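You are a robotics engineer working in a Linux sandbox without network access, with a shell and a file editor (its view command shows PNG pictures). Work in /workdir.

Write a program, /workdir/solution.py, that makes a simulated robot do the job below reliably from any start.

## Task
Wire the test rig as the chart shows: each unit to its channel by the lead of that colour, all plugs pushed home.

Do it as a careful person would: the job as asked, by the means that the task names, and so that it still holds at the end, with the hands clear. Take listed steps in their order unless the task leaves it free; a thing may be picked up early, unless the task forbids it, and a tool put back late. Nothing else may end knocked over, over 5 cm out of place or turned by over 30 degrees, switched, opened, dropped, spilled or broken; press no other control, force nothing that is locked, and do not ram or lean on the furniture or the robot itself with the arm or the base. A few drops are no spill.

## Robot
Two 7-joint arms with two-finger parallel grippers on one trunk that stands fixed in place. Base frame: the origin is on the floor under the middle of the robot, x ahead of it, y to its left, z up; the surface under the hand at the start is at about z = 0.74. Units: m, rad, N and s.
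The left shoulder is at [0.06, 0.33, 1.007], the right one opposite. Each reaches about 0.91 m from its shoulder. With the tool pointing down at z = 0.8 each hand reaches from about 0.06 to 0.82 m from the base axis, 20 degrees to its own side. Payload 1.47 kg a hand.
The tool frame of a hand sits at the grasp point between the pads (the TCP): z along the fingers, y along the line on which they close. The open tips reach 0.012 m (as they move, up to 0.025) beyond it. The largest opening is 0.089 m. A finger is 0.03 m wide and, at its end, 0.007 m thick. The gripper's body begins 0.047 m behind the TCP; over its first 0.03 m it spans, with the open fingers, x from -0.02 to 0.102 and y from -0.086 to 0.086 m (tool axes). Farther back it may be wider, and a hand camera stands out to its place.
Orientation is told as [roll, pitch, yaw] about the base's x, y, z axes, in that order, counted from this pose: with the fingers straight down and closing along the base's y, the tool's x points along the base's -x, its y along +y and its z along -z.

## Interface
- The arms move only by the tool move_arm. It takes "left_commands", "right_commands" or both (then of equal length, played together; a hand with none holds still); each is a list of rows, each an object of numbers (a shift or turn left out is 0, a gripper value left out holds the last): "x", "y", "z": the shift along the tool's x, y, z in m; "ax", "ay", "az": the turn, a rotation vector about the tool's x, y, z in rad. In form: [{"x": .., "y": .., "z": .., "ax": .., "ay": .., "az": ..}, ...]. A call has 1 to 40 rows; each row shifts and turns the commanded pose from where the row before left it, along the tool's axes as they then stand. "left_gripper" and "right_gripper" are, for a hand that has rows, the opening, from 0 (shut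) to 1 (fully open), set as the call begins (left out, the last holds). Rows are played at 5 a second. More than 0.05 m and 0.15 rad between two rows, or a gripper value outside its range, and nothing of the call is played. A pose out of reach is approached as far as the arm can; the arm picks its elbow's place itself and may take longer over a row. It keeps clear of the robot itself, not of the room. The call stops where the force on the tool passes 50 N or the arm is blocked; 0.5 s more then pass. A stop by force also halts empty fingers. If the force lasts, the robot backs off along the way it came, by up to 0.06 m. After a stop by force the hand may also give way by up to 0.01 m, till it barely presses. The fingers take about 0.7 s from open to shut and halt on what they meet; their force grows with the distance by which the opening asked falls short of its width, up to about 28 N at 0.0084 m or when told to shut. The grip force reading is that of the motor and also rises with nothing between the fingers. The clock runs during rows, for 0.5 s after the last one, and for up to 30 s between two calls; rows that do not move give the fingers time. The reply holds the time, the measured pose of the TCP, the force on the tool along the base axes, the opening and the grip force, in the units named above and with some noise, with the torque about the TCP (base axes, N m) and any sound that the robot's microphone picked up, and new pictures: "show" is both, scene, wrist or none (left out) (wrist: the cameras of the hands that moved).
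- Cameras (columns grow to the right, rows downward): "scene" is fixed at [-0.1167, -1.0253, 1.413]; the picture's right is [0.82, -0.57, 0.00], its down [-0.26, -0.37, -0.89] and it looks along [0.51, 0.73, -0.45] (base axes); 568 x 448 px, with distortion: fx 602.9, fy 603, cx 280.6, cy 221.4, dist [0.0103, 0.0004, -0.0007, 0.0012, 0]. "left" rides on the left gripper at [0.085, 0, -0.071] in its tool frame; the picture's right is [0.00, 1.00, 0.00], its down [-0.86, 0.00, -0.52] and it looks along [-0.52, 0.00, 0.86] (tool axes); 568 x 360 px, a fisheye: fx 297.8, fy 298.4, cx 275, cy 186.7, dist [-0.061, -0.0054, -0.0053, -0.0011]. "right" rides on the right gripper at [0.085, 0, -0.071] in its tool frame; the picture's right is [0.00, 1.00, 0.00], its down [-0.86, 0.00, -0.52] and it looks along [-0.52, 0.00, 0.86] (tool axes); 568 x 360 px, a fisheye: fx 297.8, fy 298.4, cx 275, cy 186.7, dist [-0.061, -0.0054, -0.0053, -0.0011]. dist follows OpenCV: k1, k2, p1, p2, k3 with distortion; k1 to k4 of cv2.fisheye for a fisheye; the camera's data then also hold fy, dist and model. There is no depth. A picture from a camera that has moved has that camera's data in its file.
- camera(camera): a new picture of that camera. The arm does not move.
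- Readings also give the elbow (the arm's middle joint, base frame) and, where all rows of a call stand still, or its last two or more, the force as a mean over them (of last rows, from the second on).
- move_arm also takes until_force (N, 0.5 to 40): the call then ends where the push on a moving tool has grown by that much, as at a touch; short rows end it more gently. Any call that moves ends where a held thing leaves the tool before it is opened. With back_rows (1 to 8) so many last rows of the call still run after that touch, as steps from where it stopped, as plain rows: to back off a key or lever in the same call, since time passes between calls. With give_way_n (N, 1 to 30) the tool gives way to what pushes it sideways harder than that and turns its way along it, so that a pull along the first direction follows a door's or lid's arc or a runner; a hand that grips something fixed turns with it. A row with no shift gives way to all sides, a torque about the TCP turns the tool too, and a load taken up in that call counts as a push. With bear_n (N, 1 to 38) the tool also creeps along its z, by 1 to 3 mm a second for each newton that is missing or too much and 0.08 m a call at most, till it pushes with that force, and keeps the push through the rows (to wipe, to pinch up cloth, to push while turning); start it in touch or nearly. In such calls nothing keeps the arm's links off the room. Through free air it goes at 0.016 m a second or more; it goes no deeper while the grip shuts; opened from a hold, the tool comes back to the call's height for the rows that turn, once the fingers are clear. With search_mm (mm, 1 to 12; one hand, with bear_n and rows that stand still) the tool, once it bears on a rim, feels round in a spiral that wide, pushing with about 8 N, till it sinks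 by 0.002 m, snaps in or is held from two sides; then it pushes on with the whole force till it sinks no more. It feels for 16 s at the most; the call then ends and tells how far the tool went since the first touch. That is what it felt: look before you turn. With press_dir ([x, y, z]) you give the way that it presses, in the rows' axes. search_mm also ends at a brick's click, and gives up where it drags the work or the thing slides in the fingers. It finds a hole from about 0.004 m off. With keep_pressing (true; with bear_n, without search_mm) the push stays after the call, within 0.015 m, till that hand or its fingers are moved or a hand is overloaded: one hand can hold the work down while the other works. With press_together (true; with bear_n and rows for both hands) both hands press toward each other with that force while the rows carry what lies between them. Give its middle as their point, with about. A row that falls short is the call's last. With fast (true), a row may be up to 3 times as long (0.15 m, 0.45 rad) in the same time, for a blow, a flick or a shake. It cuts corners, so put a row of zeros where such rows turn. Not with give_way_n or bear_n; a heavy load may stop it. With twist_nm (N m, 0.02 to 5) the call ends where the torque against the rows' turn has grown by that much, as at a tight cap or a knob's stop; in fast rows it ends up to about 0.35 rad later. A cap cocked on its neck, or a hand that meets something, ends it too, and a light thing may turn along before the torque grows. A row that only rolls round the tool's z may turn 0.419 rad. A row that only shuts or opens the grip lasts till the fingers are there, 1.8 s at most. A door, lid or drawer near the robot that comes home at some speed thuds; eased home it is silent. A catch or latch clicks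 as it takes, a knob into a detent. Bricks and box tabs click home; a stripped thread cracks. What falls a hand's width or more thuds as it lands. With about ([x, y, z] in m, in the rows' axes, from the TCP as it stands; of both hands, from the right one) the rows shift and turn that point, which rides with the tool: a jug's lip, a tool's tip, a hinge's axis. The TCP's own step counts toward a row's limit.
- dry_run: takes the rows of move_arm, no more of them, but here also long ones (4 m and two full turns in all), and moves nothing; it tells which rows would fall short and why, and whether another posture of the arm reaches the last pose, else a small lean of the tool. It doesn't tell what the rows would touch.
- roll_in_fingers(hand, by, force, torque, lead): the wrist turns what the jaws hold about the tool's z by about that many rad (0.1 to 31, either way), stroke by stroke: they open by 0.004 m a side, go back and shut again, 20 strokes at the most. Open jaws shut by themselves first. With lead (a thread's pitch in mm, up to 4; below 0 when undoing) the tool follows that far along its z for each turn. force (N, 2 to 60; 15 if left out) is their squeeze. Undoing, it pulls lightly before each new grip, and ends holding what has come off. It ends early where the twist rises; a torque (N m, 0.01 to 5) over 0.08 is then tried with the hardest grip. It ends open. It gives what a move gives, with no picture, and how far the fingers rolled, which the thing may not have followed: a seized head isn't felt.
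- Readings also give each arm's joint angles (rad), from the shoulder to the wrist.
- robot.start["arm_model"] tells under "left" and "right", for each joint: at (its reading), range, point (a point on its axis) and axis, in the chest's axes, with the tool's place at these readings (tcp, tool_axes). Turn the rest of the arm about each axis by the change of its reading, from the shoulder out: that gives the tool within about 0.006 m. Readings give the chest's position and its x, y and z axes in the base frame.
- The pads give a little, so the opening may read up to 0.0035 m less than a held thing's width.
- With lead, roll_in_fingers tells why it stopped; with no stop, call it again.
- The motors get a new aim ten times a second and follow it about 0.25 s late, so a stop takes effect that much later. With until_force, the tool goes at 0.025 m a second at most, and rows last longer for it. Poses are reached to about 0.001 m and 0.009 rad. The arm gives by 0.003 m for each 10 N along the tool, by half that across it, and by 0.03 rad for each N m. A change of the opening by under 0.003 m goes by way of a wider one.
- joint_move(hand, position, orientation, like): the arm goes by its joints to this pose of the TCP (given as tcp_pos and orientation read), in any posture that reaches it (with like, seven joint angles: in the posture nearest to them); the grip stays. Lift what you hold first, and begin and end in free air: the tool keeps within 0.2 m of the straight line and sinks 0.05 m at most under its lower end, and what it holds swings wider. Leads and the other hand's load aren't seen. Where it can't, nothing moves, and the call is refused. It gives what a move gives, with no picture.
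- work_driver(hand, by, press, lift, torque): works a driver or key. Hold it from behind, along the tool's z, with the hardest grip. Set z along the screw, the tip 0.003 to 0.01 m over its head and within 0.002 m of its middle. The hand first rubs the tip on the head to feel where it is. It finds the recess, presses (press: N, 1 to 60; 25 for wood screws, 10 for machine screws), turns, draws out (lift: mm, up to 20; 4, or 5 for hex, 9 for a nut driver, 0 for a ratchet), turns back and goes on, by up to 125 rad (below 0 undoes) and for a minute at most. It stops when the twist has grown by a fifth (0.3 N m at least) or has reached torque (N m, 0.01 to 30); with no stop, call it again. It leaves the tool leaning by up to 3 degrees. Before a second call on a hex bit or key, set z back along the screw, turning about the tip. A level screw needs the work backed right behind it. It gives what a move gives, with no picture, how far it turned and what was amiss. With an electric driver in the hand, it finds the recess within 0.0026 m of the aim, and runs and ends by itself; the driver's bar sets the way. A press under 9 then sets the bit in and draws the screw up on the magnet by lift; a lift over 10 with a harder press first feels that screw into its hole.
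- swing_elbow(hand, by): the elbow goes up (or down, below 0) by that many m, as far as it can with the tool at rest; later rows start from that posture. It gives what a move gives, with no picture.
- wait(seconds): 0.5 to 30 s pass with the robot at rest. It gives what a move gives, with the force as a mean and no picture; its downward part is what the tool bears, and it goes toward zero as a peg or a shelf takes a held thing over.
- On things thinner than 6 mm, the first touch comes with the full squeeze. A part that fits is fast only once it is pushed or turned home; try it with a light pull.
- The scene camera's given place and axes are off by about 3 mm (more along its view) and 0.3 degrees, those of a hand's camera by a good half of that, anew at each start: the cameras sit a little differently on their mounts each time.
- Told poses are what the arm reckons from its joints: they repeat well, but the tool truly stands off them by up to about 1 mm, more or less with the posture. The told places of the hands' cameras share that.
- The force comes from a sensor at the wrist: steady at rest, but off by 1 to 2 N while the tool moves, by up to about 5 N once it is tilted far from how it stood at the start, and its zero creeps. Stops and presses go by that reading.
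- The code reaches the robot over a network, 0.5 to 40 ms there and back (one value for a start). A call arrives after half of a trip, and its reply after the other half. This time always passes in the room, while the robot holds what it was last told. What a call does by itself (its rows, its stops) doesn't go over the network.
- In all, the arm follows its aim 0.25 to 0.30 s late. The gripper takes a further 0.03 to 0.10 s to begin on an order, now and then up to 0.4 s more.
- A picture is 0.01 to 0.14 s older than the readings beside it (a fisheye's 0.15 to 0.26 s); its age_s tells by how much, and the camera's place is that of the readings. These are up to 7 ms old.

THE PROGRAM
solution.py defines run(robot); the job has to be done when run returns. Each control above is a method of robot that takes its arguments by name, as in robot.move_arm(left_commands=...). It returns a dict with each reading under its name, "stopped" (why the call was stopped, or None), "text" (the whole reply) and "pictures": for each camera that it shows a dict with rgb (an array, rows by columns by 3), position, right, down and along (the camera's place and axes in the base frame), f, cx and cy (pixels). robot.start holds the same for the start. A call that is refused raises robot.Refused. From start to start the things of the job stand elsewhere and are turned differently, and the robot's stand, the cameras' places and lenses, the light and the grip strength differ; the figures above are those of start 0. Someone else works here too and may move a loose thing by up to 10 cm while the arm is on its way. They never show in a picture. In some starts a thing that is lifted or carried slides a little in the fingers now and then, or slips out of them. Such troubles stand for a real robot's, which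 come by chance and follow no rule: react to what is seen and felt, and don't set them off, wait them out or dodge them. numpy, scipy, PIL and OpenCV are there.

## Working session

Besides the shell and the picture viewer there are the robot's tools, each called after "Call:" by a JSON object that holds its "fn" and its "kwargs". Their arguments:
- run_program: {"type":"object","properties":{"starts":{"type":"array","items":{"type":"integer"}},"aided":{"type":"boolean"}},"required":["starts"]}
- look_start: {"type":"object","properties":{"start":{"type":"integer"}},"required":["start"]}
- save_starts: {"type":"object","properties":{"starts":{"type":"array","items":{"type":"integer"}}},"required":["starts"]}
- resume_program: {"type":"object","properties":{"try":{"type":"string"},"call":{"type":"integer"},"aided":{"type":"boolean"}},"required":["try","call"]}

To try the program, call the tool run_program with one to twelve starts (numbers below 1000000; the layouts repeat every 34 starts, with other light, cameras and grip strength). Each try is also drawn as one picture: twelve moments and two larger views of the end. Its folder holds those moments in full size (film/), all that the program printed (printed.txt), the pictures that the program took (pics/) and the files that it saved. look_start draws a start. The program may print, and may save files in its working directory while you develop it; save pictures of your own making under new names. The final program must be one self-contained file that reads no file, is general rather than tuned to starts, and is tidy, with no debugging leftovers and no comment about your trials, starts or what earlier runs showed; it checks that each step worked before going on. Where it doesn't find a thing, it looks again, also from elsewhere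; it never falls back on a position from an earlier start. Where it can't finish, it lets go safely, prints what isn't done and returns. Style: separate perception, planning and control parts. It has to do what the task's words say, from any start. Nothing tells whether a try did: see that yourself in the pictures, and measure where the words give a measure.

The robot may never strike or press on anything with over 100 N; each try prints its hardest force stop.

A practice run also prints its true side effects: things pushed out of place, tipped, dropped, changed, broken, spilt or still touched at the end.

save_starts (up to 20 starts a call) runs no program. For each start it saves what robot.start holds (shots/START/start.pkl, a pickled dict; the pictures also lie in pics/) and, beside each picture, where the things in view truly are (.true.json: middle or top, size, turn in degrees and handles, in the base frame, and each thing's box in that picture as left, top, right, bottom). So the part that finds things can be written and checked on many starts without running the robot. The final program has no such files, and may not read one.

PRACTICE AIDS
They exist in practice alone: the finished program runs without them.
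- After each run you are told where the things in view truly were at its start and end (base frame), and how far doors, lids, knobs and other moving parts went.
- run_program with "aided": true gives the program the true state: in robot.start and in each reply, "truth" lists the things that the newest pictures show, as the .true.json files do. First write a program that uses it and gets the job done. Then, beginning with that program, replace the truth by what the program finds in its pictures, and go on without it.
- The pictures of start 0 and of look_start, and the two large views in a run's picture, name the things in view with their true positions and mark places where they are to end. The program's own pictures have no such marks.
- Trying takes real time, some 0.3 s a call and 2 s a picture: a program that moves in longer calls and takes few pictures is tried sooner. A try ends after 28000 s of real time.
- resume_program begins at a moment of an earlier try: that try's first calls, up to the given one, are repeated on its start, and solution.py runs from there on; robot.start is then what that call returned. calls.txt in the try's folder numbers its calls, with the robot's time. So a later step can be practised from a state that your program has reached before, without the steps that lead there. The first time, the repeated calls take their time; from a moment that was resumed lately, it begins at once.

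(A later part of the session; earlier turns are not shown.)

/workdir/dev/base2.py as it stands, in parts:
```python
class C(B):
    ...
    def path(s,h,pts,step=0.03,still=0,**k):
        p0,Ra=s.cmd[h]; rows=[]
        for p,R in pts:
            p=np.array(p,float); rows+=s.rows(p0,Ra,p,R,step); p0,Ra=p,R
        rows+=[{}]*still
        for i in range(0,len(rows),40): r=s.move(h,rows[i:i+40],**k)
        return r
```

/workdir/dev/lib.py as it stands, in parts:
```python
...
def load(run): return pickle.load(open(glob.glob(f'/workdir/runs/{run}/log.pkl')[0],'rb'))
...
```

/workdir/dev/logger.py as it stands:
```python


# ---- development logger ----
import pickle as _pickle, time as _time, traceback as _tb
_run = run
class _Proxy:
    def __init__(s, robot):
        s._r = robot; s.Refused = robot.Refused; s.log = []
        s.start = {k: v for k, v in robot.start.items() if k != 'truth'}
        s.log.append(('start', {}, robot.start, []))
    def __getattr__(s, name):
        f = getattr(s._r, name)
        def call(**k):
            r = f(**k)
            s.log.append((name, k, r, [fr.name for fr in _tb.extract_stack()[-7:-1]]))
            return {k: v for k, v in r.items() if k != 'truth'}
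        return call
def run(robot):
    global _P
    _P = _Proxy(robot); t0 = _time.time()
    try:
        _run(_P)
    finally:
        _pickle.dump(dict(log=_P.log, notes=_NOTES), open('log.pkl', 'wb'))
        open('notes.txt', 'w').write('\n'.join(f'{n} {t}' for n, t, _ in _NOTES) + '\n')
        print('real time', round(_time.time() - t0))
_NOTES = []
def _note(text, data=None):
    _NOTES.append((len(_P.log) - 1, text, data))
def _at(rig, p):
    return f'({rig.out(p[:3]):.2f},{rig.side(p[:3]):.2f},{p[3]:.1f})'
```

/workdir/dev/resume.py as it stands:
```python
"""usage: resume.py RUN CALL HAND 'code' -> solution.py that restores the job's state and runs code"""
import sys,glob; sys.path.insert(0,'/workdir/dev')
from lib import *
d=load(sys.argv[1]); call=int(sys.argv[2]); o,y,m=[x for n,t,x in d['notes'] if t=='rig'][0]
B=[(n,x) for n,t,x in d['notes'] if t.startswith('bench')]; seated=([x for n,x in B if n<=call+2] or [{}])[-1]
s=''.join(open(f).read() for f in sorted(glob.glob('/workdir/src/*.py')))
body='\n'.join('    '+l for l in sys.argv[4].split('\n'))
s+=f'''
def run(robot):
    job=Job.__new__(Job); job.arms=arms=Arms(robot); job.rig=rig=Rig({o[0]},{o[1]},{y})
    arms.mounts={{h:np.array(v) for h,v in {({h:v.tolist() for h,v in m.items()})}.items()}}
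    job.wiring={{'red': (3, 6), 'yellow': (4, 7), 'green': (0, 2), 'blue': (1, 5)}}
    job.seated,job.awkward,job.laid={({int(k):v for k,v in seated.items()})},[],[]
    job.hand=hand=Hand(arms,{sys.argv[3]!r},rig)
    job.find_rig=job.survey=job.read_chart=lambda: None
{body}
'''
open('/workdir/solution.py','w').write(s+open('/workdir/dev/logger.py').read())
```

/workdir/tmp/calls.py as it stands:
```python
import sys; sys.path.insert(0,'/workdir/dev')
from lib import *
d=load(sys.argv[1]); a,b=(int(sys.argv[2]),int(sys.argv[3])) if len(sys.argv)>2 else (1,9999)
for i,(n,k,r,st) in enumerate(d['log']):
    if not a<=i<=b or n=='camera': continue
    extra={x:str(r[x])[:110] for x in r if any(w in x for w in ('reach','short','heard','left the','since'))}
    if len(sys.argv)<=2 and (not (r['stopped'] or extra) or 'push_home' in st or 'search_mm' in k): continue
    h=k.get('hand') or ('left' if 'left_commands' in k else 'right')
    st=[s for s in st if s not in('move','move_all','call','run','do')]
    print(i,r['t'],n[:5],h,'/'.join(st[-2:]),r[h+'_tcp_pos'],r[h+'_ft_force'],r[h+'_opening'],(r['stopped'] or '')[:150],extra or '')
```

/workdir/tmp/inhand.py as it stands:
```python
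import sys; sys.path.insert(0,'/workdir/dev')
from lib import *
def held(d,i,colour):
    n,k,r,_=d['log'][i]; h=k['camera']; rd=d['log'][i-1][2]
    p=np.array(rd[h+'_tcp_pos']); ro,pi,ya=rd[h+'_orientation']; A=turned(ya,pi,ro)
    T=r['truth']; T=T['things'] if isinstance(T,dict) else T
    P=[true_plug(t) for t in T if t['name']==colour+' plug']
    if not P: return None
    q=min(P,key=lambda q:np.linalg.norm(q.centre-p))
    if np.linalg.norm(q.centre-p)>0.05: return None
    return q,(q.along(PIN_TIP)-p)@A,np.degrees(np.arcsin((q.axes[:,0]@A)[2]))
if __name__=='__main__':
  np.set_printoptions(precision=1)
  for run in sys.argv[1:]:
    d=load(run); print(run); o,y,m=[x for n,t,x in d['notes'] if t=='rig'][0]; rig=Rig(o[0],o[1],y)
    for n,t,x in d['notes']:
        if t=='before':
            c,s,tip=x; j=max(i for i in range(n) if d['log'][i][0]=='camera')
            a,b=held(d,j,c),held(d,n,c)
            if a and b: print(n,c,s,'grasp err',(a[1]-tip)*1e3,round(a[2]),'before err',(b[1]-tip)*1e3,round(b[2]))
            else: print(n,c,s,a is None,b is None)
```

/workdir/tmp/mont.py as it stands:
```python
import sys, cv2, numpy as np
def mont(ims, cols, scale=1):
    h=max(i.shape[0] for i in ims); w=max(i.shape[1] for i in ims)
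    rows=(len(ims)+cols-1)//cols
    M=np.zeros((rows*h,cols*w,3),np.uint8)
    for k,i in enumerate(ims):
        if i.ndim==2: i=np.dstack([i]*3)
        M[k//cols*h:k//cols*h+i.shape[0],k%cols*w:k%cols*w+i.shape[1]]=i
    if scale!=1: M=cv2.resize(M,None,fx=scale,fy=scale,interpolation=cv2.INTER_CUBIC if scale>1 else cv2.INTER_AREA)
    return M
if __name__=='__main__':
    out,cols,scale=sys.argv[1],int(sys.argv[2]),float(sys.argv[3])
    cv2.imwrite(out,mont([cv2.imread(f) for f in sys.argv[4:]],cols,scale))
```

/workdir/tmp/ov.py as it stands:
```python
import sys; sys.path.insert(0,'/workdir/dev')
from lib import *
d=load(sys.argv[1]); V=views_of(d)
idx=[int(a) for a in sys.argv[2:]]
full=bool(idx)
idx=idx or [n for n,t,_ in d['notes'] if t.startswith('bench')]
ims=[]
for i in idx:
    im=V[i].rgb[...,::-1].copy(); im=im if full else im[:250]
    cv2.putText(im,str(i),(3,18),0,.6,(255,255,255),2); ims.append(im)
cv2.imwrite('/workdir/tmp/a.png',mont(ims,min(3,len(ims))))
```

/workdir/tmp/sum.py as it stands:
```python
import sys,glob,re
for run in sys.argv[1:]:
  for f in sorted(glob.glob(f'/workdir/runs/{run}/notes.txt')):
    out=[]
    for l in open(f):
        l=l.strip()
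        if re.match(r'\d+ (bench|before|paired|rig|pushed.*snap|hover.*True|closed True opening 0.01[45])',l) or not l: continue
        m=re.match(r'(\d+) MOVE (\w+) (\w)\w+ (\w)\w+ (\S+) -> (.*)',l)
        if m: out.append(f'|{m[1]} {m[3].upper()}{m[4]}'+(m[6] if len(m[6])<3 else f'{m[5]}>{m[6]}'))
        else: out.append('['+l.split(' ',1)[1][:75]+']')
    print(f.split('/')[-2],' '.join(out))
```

Call:
{"fn": "run_program", "kwargs": {"starts": [1053,1029,1039,1048,1022,1035,1023,1033], "aided": true}}

```text
start 1053: the program ran to its end; ended at 413 s after 255 calls; force stops 0; side effects: none; picture: runs/016_start1053/film.png
truly, at the start (base frame, m): red lead middle [0.309, 0.275, 0.743]; red plug middle [0.436, 0.263, 0.747], turned -114.0 degrees; red plug middle [0.404, 0.19, 0.747], turned -114.0 degrees; blue lead middle [0.285, -0.078, 0.743]; blue plug middle [0.409, -0.044, 0.747], turned -95.0 degrees; blue plug middle [0.402, -0.124, 0.747], turned -95.0 degrees; yellow lead middle [0.297, -0.138, 0.744]; yellow plug middle [0.415, -0.088, 0.747], turned -86.0 degrees; yellow plug middle [0.419, -0.167, 0.747], turned -87.0 degrees; green lead middle [0.259, -0.326, 0.743]; green plug middle [0.368, -0.26, 0.747], turned -77.0 degrees; green plug middle [0.386, -0.338, 0.747], turned -77.0 degrees; wiring chart middle [0.754, -0.03, 0.873], turned -95.0 degrees
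truly, at the end (base frame, m): red lead middle [0.391, -0.117, 0.758]; red plug middle [0.502, -0.015, 0.78], turned -90.0 degrees; red plug middle [0.502, -0.22, 0.78], turned -90.0 degrees; blue lead middle [0.401, 0.013, 0.757]; blue plug middle [0.502, 0.14, 0.78], turned -90.0 degrees; blue plug middle [0.502, -0.115, 0.78], turned -90.0 degrees; yellow lead middle [0.403, -0.196, 0.758]; yellow plug middle [0.502, -0.065, 0.78], turned -90.0 degrees; yellow plug middle [0.502, -0.33, 0.78], turned -90.0 degrees; green lead middle [0.393, 0.143, 0.758]; green plug middle [0.502, 0.25, 0.78], turned -90.0 degrees; green plug middle [0.502, 0.035, 0.78], turned -90.0 degrees; pony middle [0.297, -0.624, 0.787], turned -90.0 degrees; pony middle [0.347, -0.624, 0.787], turned -90.0 degrees; pony middle [0.297, -0.69, 0.787], turned -90.0 degrees; pony middle [0.347, -0.69, 0.787], turned -90.0 degrees
All four leads are wired as the chart shows.
real time 930

start 1029: the program ran to its end; ended at 490 s after 288 calls; force stops 0; side effects: none; picture: runs/016_start1029/film.png
truly, at the start (base frame, m): red lead middle [0.314, 0.349, 0.743]; red plug middle [0.441, 0.337, 0.747], turned -113.0 degrees; red plug middle [0.409, 0.264, 0.747], turned -113.0 degrees; blue lead middle [0.29, 0.096, 0.743]; blue plug middle [0.412, 0.13, 0.747], turned -93.0 degrees; blue plug middle [0.408, 0.05, 0.747], turned -94.0 degrees; yellow lead middle [0.298, 0.039, 0.744]; yellow plug middle [0.415, 0.091, 0.747], turned -84.0 degrees; yellow plug middle [0.421, 0.011, 0.747], turned -85.0 degrees; green lead middle [0.315, -0.159, 0.743]; green plug middle [0.434, -0.203, 0.747], turned -129.0 degrees; green plug middle [0.384, -0.266, 0.747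], turned -129.0 degrees; wiring chart middle [0.762, -0.035, 0.873], turned -92.0 degrees
truly, at the end (base frame, m): red lead middle [0.391, -0.067, 0.758]; red plug middle [0.502, 0.035, 0.78], turned -90.0 degrees; red plug middle [0.502, -0.17, 0.78], turned -90.0 degrees; blue lead middle [0.401, 0.062, 0.758]; blue plug middle [0.502, 0.19, 0.78], turned -90.0 degrees; blue plug middle [0.502, -0.065, 0.78], turned -90.0 degrees; yellow lead middle [0.403, -0.147, 0.757]; yellow plug middle [0.502, -0.015, 0.78], turned -90.0 degrees; yellow plug middle [0.502, -0.28, 0.78], turned -90.0 degrees; green lead middle [0.392, 0.193, 0.758]; green plug middle [0.502, 0.3, 0.78], turned -90.0 degrees; green plug middle [0.5, 0.085, 0.78], turned -90.0 degrees; pony middle [0.297, -0.574, 0.787], turned -90.0 degrees; pony middle [0.347, -0.574, 0.787], turned -90.0 degrees; pony middle [0.297, -0.64, 0.787], turned -90.0 degrees; pony middle [0.347, -0.64, 0.787], turned -90.0 degrees
All four leads are wired as the chart shows.
real time 1222

start 1039: the program ran to its end; ended at 450 s after 273 calls; force stops 0; side effects: none; picture: runs/016_start1039/film.png
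truly, at the start (base frame, m): red lead middle [0.241, 0.214, 0.743]; red plug middle [0.368, 0.212, 0.747], turned -109.0 degrees; red plug middle [0.342, 0.136, 0.747], turned -109.0 degrees; blue lead middle [0.303, 0.069, 0.743]; blue plug middle [0.43, 0.083, 0.747], turned -102.0 degrees; blue plug middle [0.413, 0.005, 0.747], turned -102.0 degrees; yellow lead middle [0.276, -0.184, 0.743]; yellow plug middle [0.364, -0.093, 0.747], turned -62.0 degrees; yellow plug middle [0.401, -0.163, 0.747], turned -62.0 degrees; green lead middle [0.243, -0.306, 0.743]; green plug middle [0.339, -0.223, 0.747], turned -64.0 degrees; green plug middle [0.369, -0.296, 0.747], turned -68.0 degrees; wiring chart middle [0.757, -0.027, 0.873], turned -89.0 degrees
truly, at the end (base frame, m): red lead middle [0.391, -0.117, 0.758]; red plug middle [0.502, -0.015, 0.78], turned -90.0 degrees; red plug middle [0.502, -0.22, 0.78], turned -90.0 degrees; blue lead middle [0.4, 0.014, 0.758]; blue plug middle [0.502, 0.14, 0.78], turned -90.0 degrees; blue plug middle [0.502, -0.115, 0.78], turned -90.0 degrees; yellow lead middle [0.403, -0.197, 0.757]; yellow plug middle [0.502, -0.065, 0.78], turned -90.0 degrees; yellow plug middle [0.502, -0.33, 0.78], turned -90.0 degrees; green lead middle [0.393, 0.144, 0.758]; green plug middle [0.502, 0.25, 0.78], turned -90.0 degrees; green plug middle [0.502, 0.035, 0.78], turned -90.0 degrees; pony middle [0.297, -0.624, 0.787], turned -90.0 degrees; pony middle [0.347, -0.624, 0.787], turned -90.0 degrees; pony middle [0.297, -0.69, 0.787], turned -90.0 degrees; pony middle [0.347, -0.69, 0.787], turned -90.0 degrees
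All four leads are wired as the chart shows.
real time 1119

start 1048: the program ran to its end; ended at 493 s after 290 calls; force stops 0; side effects: none; picture: runs/016_start1048/film.png
truly, at the start (base frame, m): red lead middle [0.286, 0.172, 0.743]; red plug middle [0.386, 0.255, 0.747], turned -70.0 degrees; red plug middle [0.41, 0.179, 0.748], turned -66.0 degrees; blue lead middle [0.309, 0.113, 0.744]; blue plug middle [0.434, 0.132, 0.747], turned -99.0 degrees; blue plug middle [0.421, 0.053, 0.747], turned -99.0 degrees; yellow lead middle [0.253, -0.082, 0.743]; yellow plug middle [0.361, -0.015, 0.747], turned -76.0 degrees; yellow plug middle [0.381, -0.093, 0.747], turned -78.0 degrees; green lead middle [0.238, -0.134, 0.745]; green plug middle [0.358, -0.172, 0.748], turned -126.0 degrees; green plug middle [0.313, -0.239, 0.747], turned -124.0 degrees; wiring chart middle [0.734, 0.141, 0.873], turned -92.0 degrees
truly, at the end (base frame, m): red lead middle [0.405, -0.035, 0.761]; red plug middle [0.502, 0.035, 0.78], turned -90.0 degrees; red plug middle [0.502, -0.17, 0.78], turned -90.0 degrees; blue lead middle [0.405, 0.058, 0.758]; blue plug middle [0.502, 0.19, 0.78], turned -90.0 degrees; blue plug middle [0.502, -0.065, 0.78], turned -91.0 degrees; yellow lead middle [0.403, -0.15, 0.756]; yellow plug middle [0.502, -0.015, 0.78], turned -90.0 degrees; yellow plug middle [0.502, -0.28, 0.78], turned -90.0 degrees; green lead middle [0.4, 0.188, 0.772]; green plug middle [0.502, 0.085, 0.78], turned 49.0 degrees; green plug middle [0.502, 0.3, 0.78], turned -90.0 degrees; pony middle [0.297, -0.574, 0.787], turned -90.0 degrees; pony middle [0.347, -0.574, 0.787], turned -90.0 degrees; pony middle [0.297, -0.64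, 0.787], turned -90.0 degrees; pony middle [0.347, -0.64, 0.787], turned -90.0 degrees
All four leads are wired as the chart shows.
real time 1241

start 1022: the program ran to its end; ended at 400 s after 240 calls; force stops 0; side effects: none; picture: runs/016_start1022/film.png
truly, at the start (base frame, m): red lead middle [0.323, 0.265, 0.743]; red plug middle [0.431, 0.331, 0.747], turned -77.0 degrees; red plug middle [0.449, 0.253, 0.747], turned -77.0 degrees; blue lead middle [0.292, 0.104, 0.743]; blue plug middle [0.417, 0.125, 0.747], turned -99.0 degrees; blue plug middle [0.405, 0.046, 0.747], turned -99.0 degrees; yellow lead middle [0.254, 0.044, 0.744]; yellow plug middle [0.375, 0.084, 0.747], turned -90.0 degrees; yellow plug middle [0.375, 0.004, 0.747], turned -90.0 degrees; green lead middle [0.265, -0.226, 0.743]; green plug middle [0.388, -0.196, 0.747], turned -95.0 degrees; green plug middle [0.382, -0.276, 0.747], turned -95.0 degrees
truly, at the end (base frame, m): red lead middle [0.391, -0.066, 0.758]; red plug middle [0.502, 0.035, 0.78], turned -90.0 degrees; red plug middle [0.502, -0.17, 0.78], turned -90.0 degrees; blue lead middle [0.4, 0.063, 0.758]; blue plug middle [0.502, 0.19, 0.78], turned -90.0 degrees; blue plug middle [0.502, -0.065, 0.78], turned -90.0 degrees; yellow lead middle [0.403, -0.148, 0.757]; yellow plug middle [0.502, -0.015, 0.78], turned -90.0 degrees; yellow plug middle [0.502, -0.28, 0.78], turned -90.0 degrees; green lead middle [0.393, 0.193, 0.758]; green plug middle [0.502, 0.3, 0.78], turned -90.0 degrees; green plug middle [0.502, 0.085, 0.78], turned -90.0 degrees; pony middle [0.297, -0.574, 0.787], turned -90.0 degrees; pony middle [0.347, -0.574, 0.787], turned -90.0 degrees; pony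 middle [0.297, -0.64, 0.787], turned -90.0 degrees; pony middle [0.347, -0.64, 0.787], turned -90.0 degrees
All four leads are wired as the chart shows.
real time 970

start 1035: the program ran to its end; ended at 473 s after 275 calls; force stops 0; side effects: none; picture: runs/016_start1035/film.png
truly, at the start (base frame, m): red lead middle [0.233, 0.286, 0.742]; red plug middle [0.353, 0.327, 0.747], turned -90.0 degrees; red plug middle [0.354, 0.247, 0.747], turned -90.0 degrees; blue lead middle [0.324, 0.059, 0.743]; blue plug middle [0.391, 0.162, 0.747], turned -54.0 degrees; blue plug middle [0.448, 0.103, 0.747], turned -53.0 degrees; yellow lead middle [0.325, 0.014, 0.745]; yellow plug middle [0.458, 0.01, 0.748], turned -108.0 degrees; yellow plug middle [0.421, -0.06, 0.747], turned -106.0 degrees; green lead middle [0.299, -0.144, 0.743]; green plug middle [0.424, -0.118, 0.747], turned -97.0 degrees; green plug middle [0.414, -0.198, 0.747], turned -97.0 degrees; wiring chart middle [0.758, 0.077, 0.873], turned -91.0 degrees
truly, at the end (base frame, m): red lead middle [0.391, -0.017, 0.758]; red plug middle [0.502, 0.085, 0.78], turned -90.0 degrees; red plug middle [0.502, -0.12, 0.78], turned -90.0 degrees; blue lead middle [0.401, 0.114, 0.758]; blue plug middle [0.502, 0.24, 0.78], turned -90.0 degrees; blue plug middle [0.502, -0.015, 0.78], turned -90.0 degrees; yellow lead middle [0.403, -0.097, 0.757]; yellow plug middle [0.502, 0.035, 0.78], turned -90.0 degrees; yellow plug middle [0.502, -0.23, 0.78], turned -90.0 degrees; green lead middle [0.394, 0.252, 0.758]; green plug middle [0.502, 0.35, 0.78], turned -90.0 degrees; green plug middle [0.502, 0.135, 0.78], turned -90.0 degrees; pony middle [0.297, -0.524, 0.787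], turned -90.0 degrees; pony middle [0.347, -0.524, 0.787], turned -90.0 degrees; pony middle [0.297, -0.59, 0.787], turned -90.0 degrees; pony middle [0.347, -0.59, 0.787], turned -90.0 degrees
All four leads are wired as the chart shows.
real time 1223

start 1023: the program ran to its end; ended at 419 s after 257 calls; force stops 0; side effects: none; picture: runs/016_start1023/film.png
truly, at the start (base frame, m): red lead middle [0.296, 0.157, 0.743]; red plug middle [0.387, 0.247, 0.747], turned -63.0 degrees; red plug middle [0.422, 0.175, 0.747], turned -64.0 degrees; blue lead middle [0.249, 0.072, 0.744]; blue plug middle [0.375, 0.092, 0.748], turned -98.0 degrees; blue plug middle [0.361, 0.011, 0.747], turned -102.0 degrees; yellow lead middle [0.259, -0.097, 0.743]; yellow plug middle [0.37, -0.034, 0.747], turned -79.0 degrees; yellow plug middle [0.385, -0.113, 0.747], turned -79.0 degrees; green lead middle [0.289, -0.219, 0.743]; green plug middle [0.415, -0.212, 0.747], turned -105.0 degrees; green plug middle [0.394, -0.289, 0.747], turned -105.0 degrees; wiring chart middle [0.767, 0.079, 0.873], turned -90.0 degrees
truly, at the end (base frame, m): red lead middle [0.391, -0.067, 0.758]; red plug middle [0.502, 0.035, 0.78], turned -90.0 degrees; red plug middle [0.502, -0.17, 0.78], turned -90.0 degrees; blue lead middle [0.401, 0.062, 0.758]; blue plug middle [0.502, 0.19, 0.78], turned -90.0 degrees; blue plug middle [0.502, -0.065, 0.78], turned -90.0 degrees; yellow lead middle [0.403, -0.147, 0.757]; yellow plug middle [0.502, -0.015, 0.78], turned -90.0 degrees; yellow plug middle [0.502, -0.28, 0.78], turned -90.0 degrees; green lead middle [0.393, 0.193, 0.758]; green plug middle [0.502, 0.3, 0.78], turned -90.0 degrees; green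 plug middle [0.502, 0.085, 0.78], turned -90.0 degrees; pony middle [0.297, -0.574, 0.787], turned -90.0 degrees; pony middle [0.347, -0.574, 0.787], turned -90.0 degrees; pony middle [0.297, -0.64, 0.787], turned -90.0 degrees; pony middle [0.347, -0.64, 0.787], turned -90.0 degrees
All four leads are wired as the chart shows.
real time 1057

start 1033: the program ran to its end; ended at 394 s after 239 calls; force stops 0; side effects: none; picture: runs/016_start1033/film.png
truly, at the start (base frame, m): red lead middle [0.315, 0.251, 0.744]; red plug middle [0.413, 0.331, 0.747], turned -68.0 degrees; red plug middle [0.443, 0.257, 0.747], turned -68.0 degrees; blue lead middle [0.293, 0.153, 0.744]; blue plug middle [0.413, 0.175, 0.748], turned -100.0 degrees; blue plug middle [0.412, 0.096, 0.747], turned -99.0 degrees; yellow lead middle [0.253, -0.03, 0.743]; yellow plug middle [0.38, -0.019, 0.747], turned -104.0 degrees; yellow plug middle [0.361, -0.097, 0.747], turned -104.0 degrees; green lead middle [0.234, -0.189, 0.743]; green plug middle [0.354, -0.147, 0.747], turned -89.0 degrees; green plug middle [0.355, -0.227, 0.747], turned -89.0 degrees; wiring chart middle [0.767, -0.086, 0.873], turned -90.0 degrees
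truly, at the end (base frame, m): red lead middle [0.427, -0.059, 0.77]; red plug middle [0.502, 0.035, 0.78], turned -90.0 degrees; red plug middle [0.502, -0.17, 0.78], turned -90.0 degrees; blue lead middle [0.402, 0.06, 0.758]; blue plug middle [0.502, 0.19, 0.78], turned -90.0 degrees; blue plug middle [0.502, -0.065, 0.78], turned -90.0 degrees; yellow lead middle [0.403, -0.149, 0.756]; yellow plug middle [0.502, -0.015, 0.78], turned -90.0 degrees; yellow plug middle [0.502, -0.28, 0.78], turned -90.0 degrees; green lead middle [0.393, 0.193, 0.759]; green plug middle [0.502, 0.3, 0.78], turned -90.0 degrees; green plug middle [0.502, 0.085, 0.78], turned -90.0 degrees; pony middle [0.297, -0.574, 0.787], turned -90.0 degrees; pony middle [0.347, -0.574, 0.787], turned -90.0 degrees; pony middle [0.297, -0.64, 0.787], turned -90.0 degrees; pony middle [0.347, -0.64, 0.787], turned -90.0 degrees
All four leads are wired as the chart shows.
real time 995
```

```bash
cd /workdir && python3 - <<'E'
s=open('tmp/sum.py').read().replace("(bench|before|","(gap \\d -?0.00[01]|cable \\(|bench|before|")
open('tmp/sum.py','w').write(s)
s=open('tmp/calls.py').read().replace("or 'search_mm' in k)","or 'search_mm' in k or (not extra and 'as much as' in r['stopped'] and st[-4] in ('plug_in','close_at','set_down')))")
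open('tmp/calls.py','w').write(s)
E
python3 tmp/sum.py '016_*' | cut -c1-2200; for r in runs/016_*; do echo $r; python3 tmp/calls.py $(basename $r) | cut -c1-220; done
```

```text
016_start1022 |21 Rg(0.14,-0.28,-0.1)>(0.22,-0.34,-0.0) |39 Rg(0.13,-0.21,0.1)>(0.22,-0.26,-0.0) |56 Ry7 |75 Ly4 [touch -0.0010] [searched 0.0183] |96 Lb1 |115 Rb5 [pushed depth 0.0197 heard  force [-0.8  0.  -0.1]] |136 Lr6 |156 Lr3 |175 Rg(0.21,-0.26,-0.1)>(0.20,0.11,-0.0) |193 Lg0 |213 Lg2
016_start1023 |21 Rg(0.13,-0.30,-0.3)>(0.22,-0.35,0.0) |39 Rg(0.11,-0.22,0.0)>(0.22,-0.27,0.0) |56 Ry4 |75 Ry7 |94 Lr(0.10,0.16,0.5)>(0.23,0.23,0.0) |112 Rb5 [slide back] |133 Lb1 |153 Lr6 |172 Lr3 |191 Rg(0.22,-0.27,-0.2)>(0.22,0.09,0.0) |209 Lg0 |229 Rg2
016_start1029 |21 Rg(0.14,-0.26,-0.7)>(0.22,-0.34,0.0) |39 Rg(0.10,-0.22,-0.1)>(0.22,-0.25,0.0) |56 Ry7 [touch 0.0018] [searched 0.0265] |76 LT(0.17,0.00,-0.4)>(0.25,0.00,-0.1) [tug caught True 0.0032] [tug dragged True None] |93 RT(0.20,-0.05,1.4)>(0.19,-0.16,1.1) [tug caught True 0.0027] [tug dragged True None] |110 Rb(0.18,-0.06,-0.8)>(0.23,-0.07,0.0) |127 Ry4 |146 Rb5 |165 Lb1 |185 Lr6 |204 Lr3 |223 Rg(0.23,-0.29,-0.4)>(0.22,0.09,0.0) |241 Lg0 |261 Lg2 [touch -0.0007] [searched 0.0271 snap]
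016_start1033 |21 Rg(0.17,-0.24,-0.0)>(0.22,-0.29,-0.0) |39 Rg(0.17,-0.16,0.1)>(0.22,-0.25,-0.0) |56 Ry4 |75 Ry7 |94 Lb1 |114 Rb5 |134 Lr6 |154 Lr3 |173 Rg(0.22,-0.25,-0.3)>(0.20,0.11,-0.0) |191 Lg0 |211 Rg2
016_start1035 |21 Rg(0.11,-0.26,-0.2)>(0.22,-0.31,-0.0) |39 Rg(0.10,-0.18,-0.0)>(0.22,-0.23,-0.0) |56 Ly4 [touch 0.0089] [searched 0.0204] |77 Ry7 [touch 0.0018] [searched 0.0250] |98 Lr(0.17,0.19,0.0)>(0.22,0.22,-0.0) |116 Lb1 [touch 0.0053] [searched 0.0235] |136 Lb5 |155 Lr6 |174 Lr3 |193 Rg(0.22,-0.23,-0.0)>(0.22,0.05,-0.0) |211 Lg0 |231 LB(0.23,0.04,1.3)>(0.22,0.05,3.1) |248 Lg2
016_start1039 |21 Rg(0.15,-0.26,0.4)>(0.22,-0.31,-0.0) |38 Rg(0.18,-0.19,0.4)>(0.22,-0.25,-0.0) |55 Ry4 [touch 0.0004] [searched 0.0193] |75 Ry7 [touch 0.0027] [searched 0.0206] |95 Lb1 |115 Rb5 |135 Rr6 |154 Rr3 [touch 0.0022] [searched 0.0122] [pushed depth 0.0235 heard  force [ 2.2  0.6 -2. ]] [pushed depth 0.0311 heard  force [-11.5   2.3  -3.4]] [REGRIP] |179 Rg(0.21,-0.25,-0.4)>(0.22,0.11,-0.0) |196 Lg0 [pushed depth 0.0300 heard  force [-21.7  -1.2   4.8]] [pushed depth 0.0349 heard  force [-37.4  -0.5  12. ]] [REGRIP] [pushed depth 0.0349 heard  force [-17.7   1.    7.9]] [pushed depth 0.0357 heard  force [-22.   -1.6   3. ]] [INSERT FAILED opening 0.0152] [CARRY FAILED opening 0.0152 None] |226 Lg0 |245 Rg2
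016_start1048 |21 Rg(0.16,-0.17,-0.6)>(0.23,-0.28,-0.0) |39 Ry4 |58 Ry7 |77 Lr(0.11,0.16,0.4)>(0.23,0.01,-0.0) |95 Lb1 |114 Rb5 |134 Lr3 |154 Rr6 [closed False opening 0.0151 z 0.7703 raised 0.0042 pre 0.033] |170 LT(0.18,0.04,-0.7)>(0.11,0.17,-0.9) [tug caught True 0.0032] [tug dragged True None] |187 Rr6 [touch 0.0024] [searched 0.0181] |208 Rg(0.22,-0.23,0.6)>(0.20,0.11,-0.0) |225 Lg0 |245 LB(0.19,0.20,0.9)>(0.20,0.11,3.1) |262 Lg2 [touch 0.0004] [searched 0.0187]
016_start1053 |21 Ry(0.11,-0.05,0.1)>(0.22,0.06,0.0) |39 Rb5 |59 Lb1 |79 Rg(0.14,-0.30,0.2)>(0.22,-0.35,0.0) |97 Rg(0.16,-0.22,0.2)>(0.22,-0.27,0.0) |114 Ry4 |133 Ry7 |152 Rr6 |171 Rr3 |190 Rg(0.21,-0.27,-0.4)>(0.22,0.10,0.0) |207 Lg0 |227 Rg2
runs/016_start1022
33 36.0 move_ right set_down/feel [0.29, -0.3307, 0.7668] [0.3, -0.6, 0.6] 0.0152 stopped in row 4 (right hand): the force on the tool changed by as much as was asked; the commanded pose now lies on the row's line, as fa
50 63.5 move_ right set_down/feel [0.2895, -0.2503, 0.7673] [0.4, -0.1, 0.8] 0.0152 stopped in row 4 (right hand): the force on the tool changed by as much as was asked; the commanded pose now lies on the row's line, as 
88 129.0 move_ left plug_in/feel [0.4553, -0.0152, 0.7974] [-0.6, -0.3, 0.0] 0.0152 stopped in row 7 (left hand): the force on the tool changed by as much as was asked; the commanded pose now lies on the row's line, as f
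runs/016_start1023
33 35.7 move_ right set_down/feel [0.2902, -0.3406, 0.7671] [0.4, -0.6, 0.6] 0.0151 stopped in row 4 (right hand): the force on the tool changed by as much as was asked; the commanded pose now lies on the row's line, as 
106 154.8 move_ left set_down/feel [0.2744, 0.24, 0.7687] [0.1, 0.1, 0.8] 0.0148 stopped in row 3 (left hand): the force on the tool changed by as much as was asked; the commanded pose now lies on the row's line, as far 
203 326.9 move_ right set_down/feel [0.2892, 0.0997, 0.7693] [-0.2, 0.1, 0.7] 0.0148 stopped in row 3 (right hand): the force on the tool changed by as much as was asked; the commanded pose now lies on the row's line, as
226 364.6 move_ left let_go/feel [0.4857, 0.3009, 0.8456] [0.1, -0.1, -0.2] 0.0281  {'left hand out of reach, approached as far as the arm can': 'row 1 (row 1: joint 7 at its end (1 is at the shoulder); short by 0.005 m 
runs/016_start1029
50 63.4 move_ right set_down/feel [0.2908, -0.2399, 0.7668] [0.2, 0.3, 0.1] 0.0147 stopped in row 4 (right hand): the force on the tool changed by as much as was asked; the commanded pose now lies on the row's line, as f
68 91.1 move_ right plug_in/feel [0.4587, -0.2795, 0.7988] [0.1, -0.4, 0.8] 0.0151 stopped in row 8 (right hand): the force on the tool changed by as much as was asked; the commanded pose now lies on the row's line, as f
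235 387.8 move_ right set_down/feel [0.2893, 0.1006, 0.7673] [0.2, 0.0, 0.5] 0.0147 stopped in row 4 (right hand): the force on the tool changed by as much as was asked; the commanded pose now lies on the row's line, as 
273 452.2 move_ left plug_in/feel [0.4555, 0.0855, 0.7996] [-0.2, -0.4, 0.1] 0.0151 stopped in row 6 (left hand): the force on the tool changed by as much as was asked; the commanded pose now lies on the row's line, as f
runs/016_start1033
33 35.2 move_ right set_down/feel [0.2891, -0.2803, 0.767] [0.0, -0.2, 0.5] 0.0153 stopped in row 4 (right hand): the force on the tool changed by as much as was asked; the commanded pose now lies on the row's line, as f
runs/016_start1035
69 93.6 move_ left plug_in/feel [0.4647, 0.0346, 0.8004] [-0.5, -0.1, 0.5] 0.0152 stopped in row 8 (left hand): the force on the tool changed by as much as was asked; the commanded pose now lies on the row's line, as far
90 144.0 move_ right plug_in/feel [0.4582, -0.2305, 0.7995] [-1.8, -0.6, 1.8] 0.0152 stopped in row 7 (right hand): the force on the tool changed by as much as was asked; the commanded pose now lies on the row's line, as
128 214.1 move_ left plug_in/feel [0.4614, 0.2394, 0.7991] [0.3, 0.2, 0.0] 0.0152 stopped in row 8 (left hand): the force on the tool changed by as much as was asked; the commanded pose now lies on the row's line, as far
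242 416.2 move_ left set_down/feel [0.2902, 0.1097, 0.7676] [0.1, -0.4, -0.1] 0.0152 stopped in row 4 (left hand): the force on the tool changed by as much as was asked; the commanded pose now lies on the row's line, as 
runs/016_start1039
32 33.5 move_ right set_down/feel [0.289, -0.3492, 0.7667] [-0.1, -0.1, 0.4] 0.0152 stopped in row 4 (right hand): the force on the tool changed by as much as was asked; the commanded pose now lies on the row's line, as 
49 60.2 move_ right set_down/feel [0.2895, -0.2888, 0.7702] [-0.2, -0.1, 0.9] 0.0152 stopped in row 4 (right hand): the force on the tool changed by as much as was asked; the commanded pose now lies on the row's line, as
67 87.0 move_ right plug_in/feel [0.4561, -0.0634, 0.7968] [-1.1, -0.2, 1.1] 0.0152 stopped in row 7 (right hand): the force on the tool changed by as much as was asked; the commanded pose now lies on the row's line, as 
87 120.0 move_ right plug_in/feel [0.4582, -0.3297, 0.7993] [-0.9, 0.1, 1.3] 0.0148 stopped in row 7 (right hand): the force on the tool changed by as much as was asked; the commanded pose now lies on the row's line, as 
166 261.0 move_ right plug_in/feel [0.4578, -0.0146, 0.7974] [-1.6, 0.3, -1.5] 0.0152 stopped in row 7 (right hand): the force on the tool changed by as much as was asked; the commanded pose now lies on the row's line, a
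190 304.5 move_ right set_down/feel [0.2898, 0.0708, 0.7695] [-0.6, 0.1, 0.9] 0.0148 stopped in row 3 (right hand): the force on the tool changed by as much as was asked; the commanded pose now lies on the row's line, as
213 344.2 move_ left plug_in/feel [0.4906, 0.2502, 0.7953] [-1.5, 0.4, 0.2] 0.0279 stopped in row 2 (left hand): the force on the tool changed by as much as was asked; the commanded pose now lies on the row's line, as fa
220 357.0 move_ left set_down/feel [0.2925, 0.2497, 0.7672] [-0.2, -0.3, 0.3] 0.0148 stopped in row 3 (left hand): the force on the tool changed by as much as was asked; the commanded pose now lies on the row's line, as 
runs/016_start1048
33 38.0 move_ right set_down/feel [0.2747, -0.2701, 0.769] [-0.1, 0.3, 1.6] 0.0148 stopped in row 3 (right hand): the force on the tool changed by as much as was asked; the commanded pose now lies on the row's line, as f
200 321.9 move_ right plug_in/feel [0.4578, -0.1696, 0.8031] [-1.0, -0.1, 1.0] 0.0151 stopped in row 7 (right hand): the force on the tool changed by as much as was asked; the commanded pose now lies on the row's line, a
274 461.0 move_ left plug_in/feel [0.4556, 0.0848, 0.798] [-0.7, 0.1, 0.9] 0.0151 stopped in row 7 (left hand): the force on the tool changed by as much as was asked; the commanded pose now lies on the row's line, as far
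runs/016_start1053
27 27.0 move_ right close_at/feel [0.399, -0.0891, 0.772] [-0.1, -0.2, 0.6] 0.0267 stopped in row 5 (right hand): the force on the tool changed by as much as was asked; the commanded pose now lies on the row's line, as f
33 34.8 move_ right set_down/feel [0.2898, 0.0203, 0.7729] [-0.2, 0.0, -0.1] 0.0152 stopped in row 4 (right hand): the force on the tool changed by as much as was asked; the commanded pose now lies on the row's line, as 
45 52.8 move_ right close_at/feel [0.3853, -0.1228, 0.7685] [-0.4, -0.1, 0.1] 0.0319 stopped in row 5 (right hand): the force on the tool changed by as much as was asked; the commanded pose now lies on the row's line, as
108 154.3 move_ right set_down/feel [0.2903, -0.3105, 0.7673] [0.3, 0.1, 1.3] 0.0149 stopped in row 4 (right hand): the force on the tool changed by as much as was asked; the commanded pose now lies on the row's line, as
```

```bash
cd /workdir && sed -i "s/and st\[-4\] in ('plug_in','close_at','set_down')/and 'let_go' not in st and set(st) \& {'plug_in','close_at','set_down'}/" tmp/calls.py && python3 - <<'E'
import sys; sys.path.insert(0,'/workdir/dev')
from lib import *
np.set_printoptions(precision=2)
def show(run,a,b,h):
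    d=load(run)
    for i in range(a,b+1):
        n,k,r,st=d['log'][i]
        if n=='camera': continue
        extra={x[:14]:str(r[x])[:100] for x in r if any(w in x for w in ('reach','short','heard','left the','since'))}
        print(i,st[-4][:7],r[h+'_tcp_pos'],r[h+'_orientation'],r[h+'_ft_force'],r[h+'_opening'],np.array(r[h+'_joint angles']),'STOP' if r['stopped'] else '',extra or '')
show('016_start1039',203,218,'left'); show('016_start1039',164,174,'right'); show('016_start1023',222,226,'left')
E
python3 tmp/inhand.py 016_start1039 016_start1035; python3 tmp/ov.py 016_start1039 164 204 206 226
```

```text
203 feel [0.2912, 0.0697, 0.767] [-0.002, -0.004, 0.147] [-0.5, 0.1, 0.2] 0.0329 [ 0.39  0.04  0.44  2.69 -0.05  0.41 -2.11]  
204 close_a [0.2911, 0.0697, 0.767] [-0.002, -0.004, 0.147] [-0.3, 0.4, 0.2] 0.0152 [ 0.39  0.05  0.44  2.69 -0.05  0.41 -2.11]  
206 carry [0.4438, 0.2511, 0.7989] [-0.003, -0.006, -0.004] [0.0, 0.3, 0.3] 0.0152 [ 0.16  0.06  0.04  2.53  0.    0.55 -2.94]  
208 plug_in [0.4499, 0.251, 0.7988] [-0.003, -0.006, -0.004] [-0.3, 0.3, -0.4] 0.0152 [ 0.16  0.07  0.04  2.51 -0.    0.55 -2.95]  
209 feel [0.4639, 0.2505, 0.7995] [-0.002, 0.004, 0.002] [-0.9, -1.3, 0.4] 0.0152 [ 0.15  0.11  0.04  2.45 -0.    0.58 -2.94]  
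210 feel [0.4857, 0.2504, 0.7949] [0.004, 0.035, -0.004] [-21.7, -1.2, 4.8] 0.0152 [ 0.14  0.2   0.04  2.34 -0.01  0.63 -2.96]  
211 feel [0.4906, 0.2502, 0.795] [0.004, 0.031, -0.002] [-37.4, -0.5, 12.0] 0.0152 [ 0.14  0.21  0.04  2.33 -0.01  0.63 -2.96]  
212 plug_in [0.4906, 0.2503, 0.795] [0.002, 0.031, 0.0] [-0.7, 0.4, -0.4] 0.0279 [ 0.14  0.21  0.04  2.33 -0.01  0.63 -2.96]  
213 feel [0.4906, 0.2502, 0.7953] [0.002, 0.028, 0.0] [-1.5, 0.4, 0.2] 0.0279 [ 0.14  0.21  0.04  2.33 -0.01  0.63 -2.95] STOP 
214 plug_in [0.4906, 0.25, 0.7951] [0.002, 0.03, 0.0] [-0.8, -0.6, -0.2] 0.0148 [ 0.14  0.21  0.04  2.33 -0.01  0.63 -2.95]  
215 feel [0.4906, 0.25, 0.7951] [0.001, 0.031, 0.0] [-17.7, 1.0, 7.9] 0.0148 [ 0.14  0.21  0.04  2.33 -0.01  0.63 -2.95]  
216 feel [0.4914, 0.25, 0.7942] [0.002, -0.026, 0.002] [-22.0, -1.6, 3.0] 0.0148 [ 0.14  0.19  0.04  2.38 -0.03  0.55 -2.94]  
217 feel [0.45, 0.2504, 0.7951] [-0.002, -0.072, 0.007] [-0.3, 0.0, 0.0] 0.0152 [ 0.15  0.06  0.05  2.57 -0.04  0.44 -2.9 ]  
218 carry [0.2925, 0.2497, 0.7673] [-0.002, -0.094, 0.011] [0.1, 0.4, 0.1] 0.0152 [ 0.25 -0.32  0.13  3.11  0.02  0.26 -2.78]  
165 plug_in [0.45, -0.014, 0.7995] [0.0, -0.002, -0.002] [-0.4, -0.1, 0.4] 0.0152 [ 2.84 -0.66 -2.09  2.06 -0.77  0.88 -1.93]  
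166 feel [0.4578, -0.0146, 0.7974] [-0.002, 0.005, 0.0] [-1.6, 0.3, -1.5] 0.0152 [ 2.85 -0.69 -2.09  2.03 -0.78  0.9  -1.95] STOP 
167 plug_in [0.4678, -0.0138, 0.7978] [-0.007, 0.037, -0.009] [-2.1, 0.0, -0.2] 0.0148 [ 2.87 -0.73 -2.1   1.97 -0.76  0.95 -1.97] STOP {'the right tool': '[0.0093, 0.0006, 0.0003]'}
168 feel [0.4791, -0.0139, 0.7974] [-0.009, 0.054, -0.009] [2.2, 0.6, -2.0] 0.0148 [ 2.88 -0.77 -2.1   1.91 -0.76  0.99 -2.  ] STOP 
169 feel [0.4867, -0.0141, 0.7988] [-0.01, 0.067, -0.003] [-11.5, 2.3, -3.4] 0.0152 [ 2.88 -0.79 -2.1   1.87 -0.76  1.02 -2.02]  
170 plug_in [0.4869, -0.014, 0.7988] [-0.009, 0.068, -0.004] [-0.5, 0.2, 0.4] 0.0279 [ 2.88 -0.79 -2.1   1.87 -0.76  1.02 -2.02]  
171 feel [0.4835, -0.0174, 0.804] [-0.002, -0.01, -0.005] [-0.6, 0.1, 0.4] 0.0279 [ 2.84 -0.73 -2.08  1.96 -0.81  0.94 -1.96]  
172 plug_in [0.4826, -0.0149, 0.8046] [0.003, -0.012, 0.002] [-0.3, 4.0, 0.3] 0.0152 [ 2.84 -0.73 -2.08  1.96 -0.82  0.94 -1.96]  
173 feel [0.4888, -0.0144, 0.8043] [-0.003, 0.004, 0.005] [-17.2, -1.1, 5.0] 0.0152 [ 2.86 -0.76 -2.09  1.92 -0.81  0.97 -1.98]  {'heard': 'snap'}
174 let_go [0.4888, -0.0143, 0.8044] [-0.003, 0.002, 0.004] [-0.5, 0.2, 0.4] 0.0279 [ 2.85 -0.76 -2.08  1.92 -0.81  0.97 -1.98]  
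222 feel [0.4624, 0.3001, 0.7992] [0.002, 0.004, 0.0] [0.0, -0.3, -0.2] 0.0151 [-0.    0.09  0.07  2.48 -0.02  0.57 -3.06]  
223 feel [0.4855, 0.3002, 0.7982] [0.0, 0.019, -0.002] [-1.7, -0.7, 1.6] 0.0148 [-0.01  0.17  0.07  2.38 -0.02  0.61 -3.06] STOP {'heard': 'snap'}
224 let_go [0.486, 0.3008, 0.7993] [0.0, -0.001, -0.002] [0.0, -0.1, 0.1] 0.0281 [-0.01  0.15  0.07  2.4  -0.02  0.58 -3.06]  
225 let_go [0.4857, 0.3009, 0.846] [-0.003, -0.021, -0.002] [0.1, 0.0, -0.2] 0.0281 [-0.01  0.03  0.08  2.39 -0.    0.7  -3.08]  
226 feel [0.4857, 0.3009, 0.8456] [-0.003, -0.021, -0.002] [0.1, -0.1, -0.2] 0.0281 [-0.01  0.03  0.08  2.39 -0.    0.7  -3.08]  {'left hand out ': 'row 1 (row 1: joint 7 at its end (1 is at the shoulder); short by 0.005 m and 0.0 rad)'}
016_start1039
65 yellow 4 grasp err [ 1.1 -1.1 -1.9] 0 before err [ 0.9 -0.8 -1.7] 0
85 yellow 7 grasp err [ 0.7  0.1 -0.9] 0 before err [ 0.1 -0.  -0.1] 0
106 blue 1 grasp err [ 0.4  0.  -0.1] 0 before err [ 0.8 -0.4 -0.2] 0
126 blue 5 grasp err [1.5 0.8 0.3] 0 before err [ 1.1 -0.1 -0.5] 0
145 red 6 grasp err [1.2 0.2 0.3] 0 before err [ 0.6 -0.2  1. ] 1
164 red 3 grasp err [-0.2 -0.1  0.1] 0 before err [-0.2 -0.2  3.4] 6
207 green 0 grasp err [ 0.  -0.3 -0. ] 0 before err [ 0.1  0.2 -1. ] 0
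236 green 0 grasp err [ 0.4 -0.3  0.2] 0 before err [-0.2 -0.1 -0.6] 0
256 green 2 grasp err [1.  0.5 0.2] 0 before err [ 0.9 -0.6 -0.3] 0
016_start1035
67 yellow 4 grasp err [ 0.2  1.1 -0.5] -1 before err [ 0.3 -0.2 -1.2] -1
88 yellow 7 grasp err [0.1 1.  0.1] 0 before err [ 0.4  0.5 -1.5] -1
126 blue 1 grasp err [ 0.4 -0.7  0.3] 0 before err [ 0.5  0.  -0.6] 0
146 blue 5 grasp err [-0.2  0.5  0.2] 0 before err [-0.4  0.3 -0.9] 0
165 red 6 grasp err [0.5 0.3 0.2] 0 before err [ 0.9 -0.1  0.1] 0
184 red 3 grasp err [ 0.6 -0.5  0.2] 0 before err [1.4 0.1 1.4] 2
222 green 0 grasp err [-0.4 -0.5  0.2] 0 before err [-0.3  0.2 -0.1] 0
258 green 2 grasp err [-0.2  0.9  1.3] -2 before err [ 0.5 -0.   0.7] -2Traceback (most recent call last):
  File "/workdir/tmp/ov.py", line 9, in <module>
    im=V[i].rgb[...,::-1].copy(); im=im if full else im[:250]
       ~^^^
KeyError: 204
```

View /workdir/tmp/a.png

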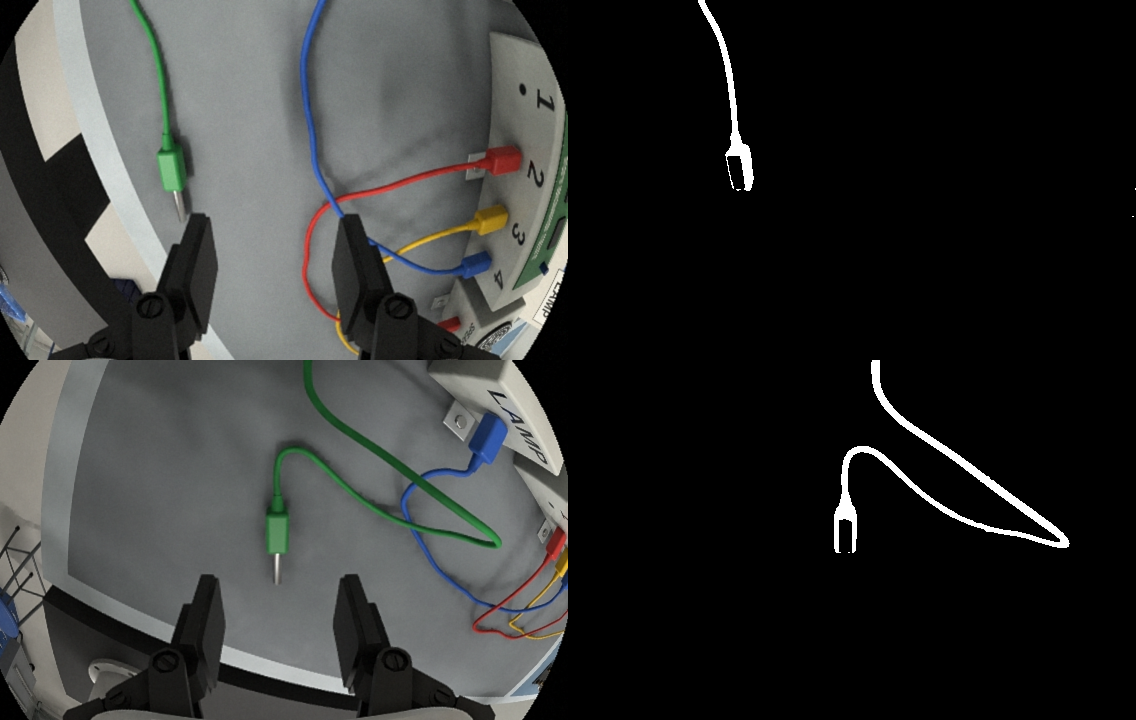

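```bash
cd /workdir && python3 dev/resume.py 016_start1039 210 left 'def p(t): print(t, hand.pose.round(4), arms.force("left"), arms.heard, bool(arms.reading["stopped"]))
arms.look("left")
hand.move(shifted(hand.aim,-0.012*rig.inward),free=False,step=CREEPING,rest=2); p("relaxed")
arms.aim["left"]=hand.pose
arms.look("left")
for k in range(9):
    hand.move(shifted(hand.aim,-0.002*rig.inward),free=False,step=CREEPING,rest=2); p(k)
arms.look("left")'
```

```text
(no output)
```

Call:
{"fn": "resume_program", "kwargs": {"try": "016_start1039", "call": 210, "aided": true}}

```text
start 1039: the program ran to its end; ended at 354 s after 13 calls; force stops 0; side effects: rig green lead a is still touched; picture: runs/017_start1039/film.png
truly, at the start (base frame, m): red lead middle [0.241, 0.214, 0.743]; red plug middle [0.368, 0.212, 0.747], turned -109.0 degrees; red plug middle [0.342, 0.136, 0.747], turned -109.0 degrees; blue lead middle [0.303, 0.069, 0.743]; blue plug middle [0.43, 0.083, 0.747], turned -102.0 degrees; blue plug middle [0.413, 0.005, 0.747], turned -102.0 degrees; yellow lead middle [0.276, -0.184, 0.743]; yellow plug middle [0.364, -0.093, 0.747], turned -62.0 degrees; yellow plug middle [0.401, -0.163, 0.747], turned -62.0 degrees; green lead middle [0.243, -0.306, 0.743]; green plug middle [0.339, -0.223, 0.747], turned -64.0 degrees; green plug middle [0.369, -0.296, 0.747], turned -68.0 degrees; wiring chart middle [0.757, -0.027, 0.873], turned -89.0 degrees
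truly, at the end (base frame, m): red lead middle [0.391, -0.117, 0.758]; red plug middle [0.502, -0.015, 0.78], turned -90.0 degrees; red plug middle [0.502, -0.22, 0.78], turned -90.0 degrees; blue lead middle [0.4, 0.014, 0.758]; blue plug middle [0.502, 0.14, 0.78], turned -90.0 degrees; blue plug middle [0.502, -0.115, 0.78], turned -90.0 degrees; yellow lead middle [0.403, -0.197, 0.757]; yellow plug middle [0.502, -0.065, 0.78], turned -90.0 degrees; yellow plug middle [0.502, -0.33, 0.78], turned -90.0 degrees; green lead middle [0.309, 0.208, 0.751]; green plug middle [0.476, 0.251, 0.781], turned -90.0 degrees; green plug middle [0.275, 0.034, 0.747], turned -179.0 degrees; pony middle [0.297, -0.624, 0.787], turned -90.0 degrees; pony middle [0.347, -0.624, 0.787], turned -90.0 degrees; pony middle [0.297, -0.69, 0.787], turned -90.0 degrees; pony middle [0.347, -0.69, 0.787], turned -90.0 degrees
relaxed [ 0.4853  0.2505  0.7958 -0.002   0.009   0.    ] [ 1.7 -1.6 -4.9]  False
0 [ 0.4852  0.2505  0.7964 -0.002   0.005  -0.002 ] [ 3.7 -2.1 -5.5]  False
1 [ 0.485   0.2506  0.7971 -0.003   0.     -0.002 ] [ 6.5 -2.9 -6.2]  False
2 [ 0.4813  0.2504  0.798  -0.002   0.     -0.002 ] [ 3.1 -1.7 -2.8]  False
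3 [ 0.479   0.2505  0.7978 -0.002   0.002  -0.002 ] [ 2.7 -1.2 -2.8]  False
4 [ 0.4773  0.2505  0.798  -0.003   0.002  -0.002 ] [ 3.3 -2.6 -2.9]  False
5 [ 0.4734  0.2502  0.7981 -0.002   0.003   0.    ] [-0.9 -0.7 -2. ]  False
6 [ 0.4723  0.2505  0.7983 -0.002   0.001   0.    ] [ 1.2 -1.1 -2.5]  False
7 [ 0.4696  0.2505  0.7981 -0.002   0.001   0.    ] [ 0.6 -1.3 -2. ]  False
8 [ 0.4681  0.2507  0.7983 -0.002   0.001   0.    ] [ 0.8 -1.6 -2. ]  False
real time 35
```

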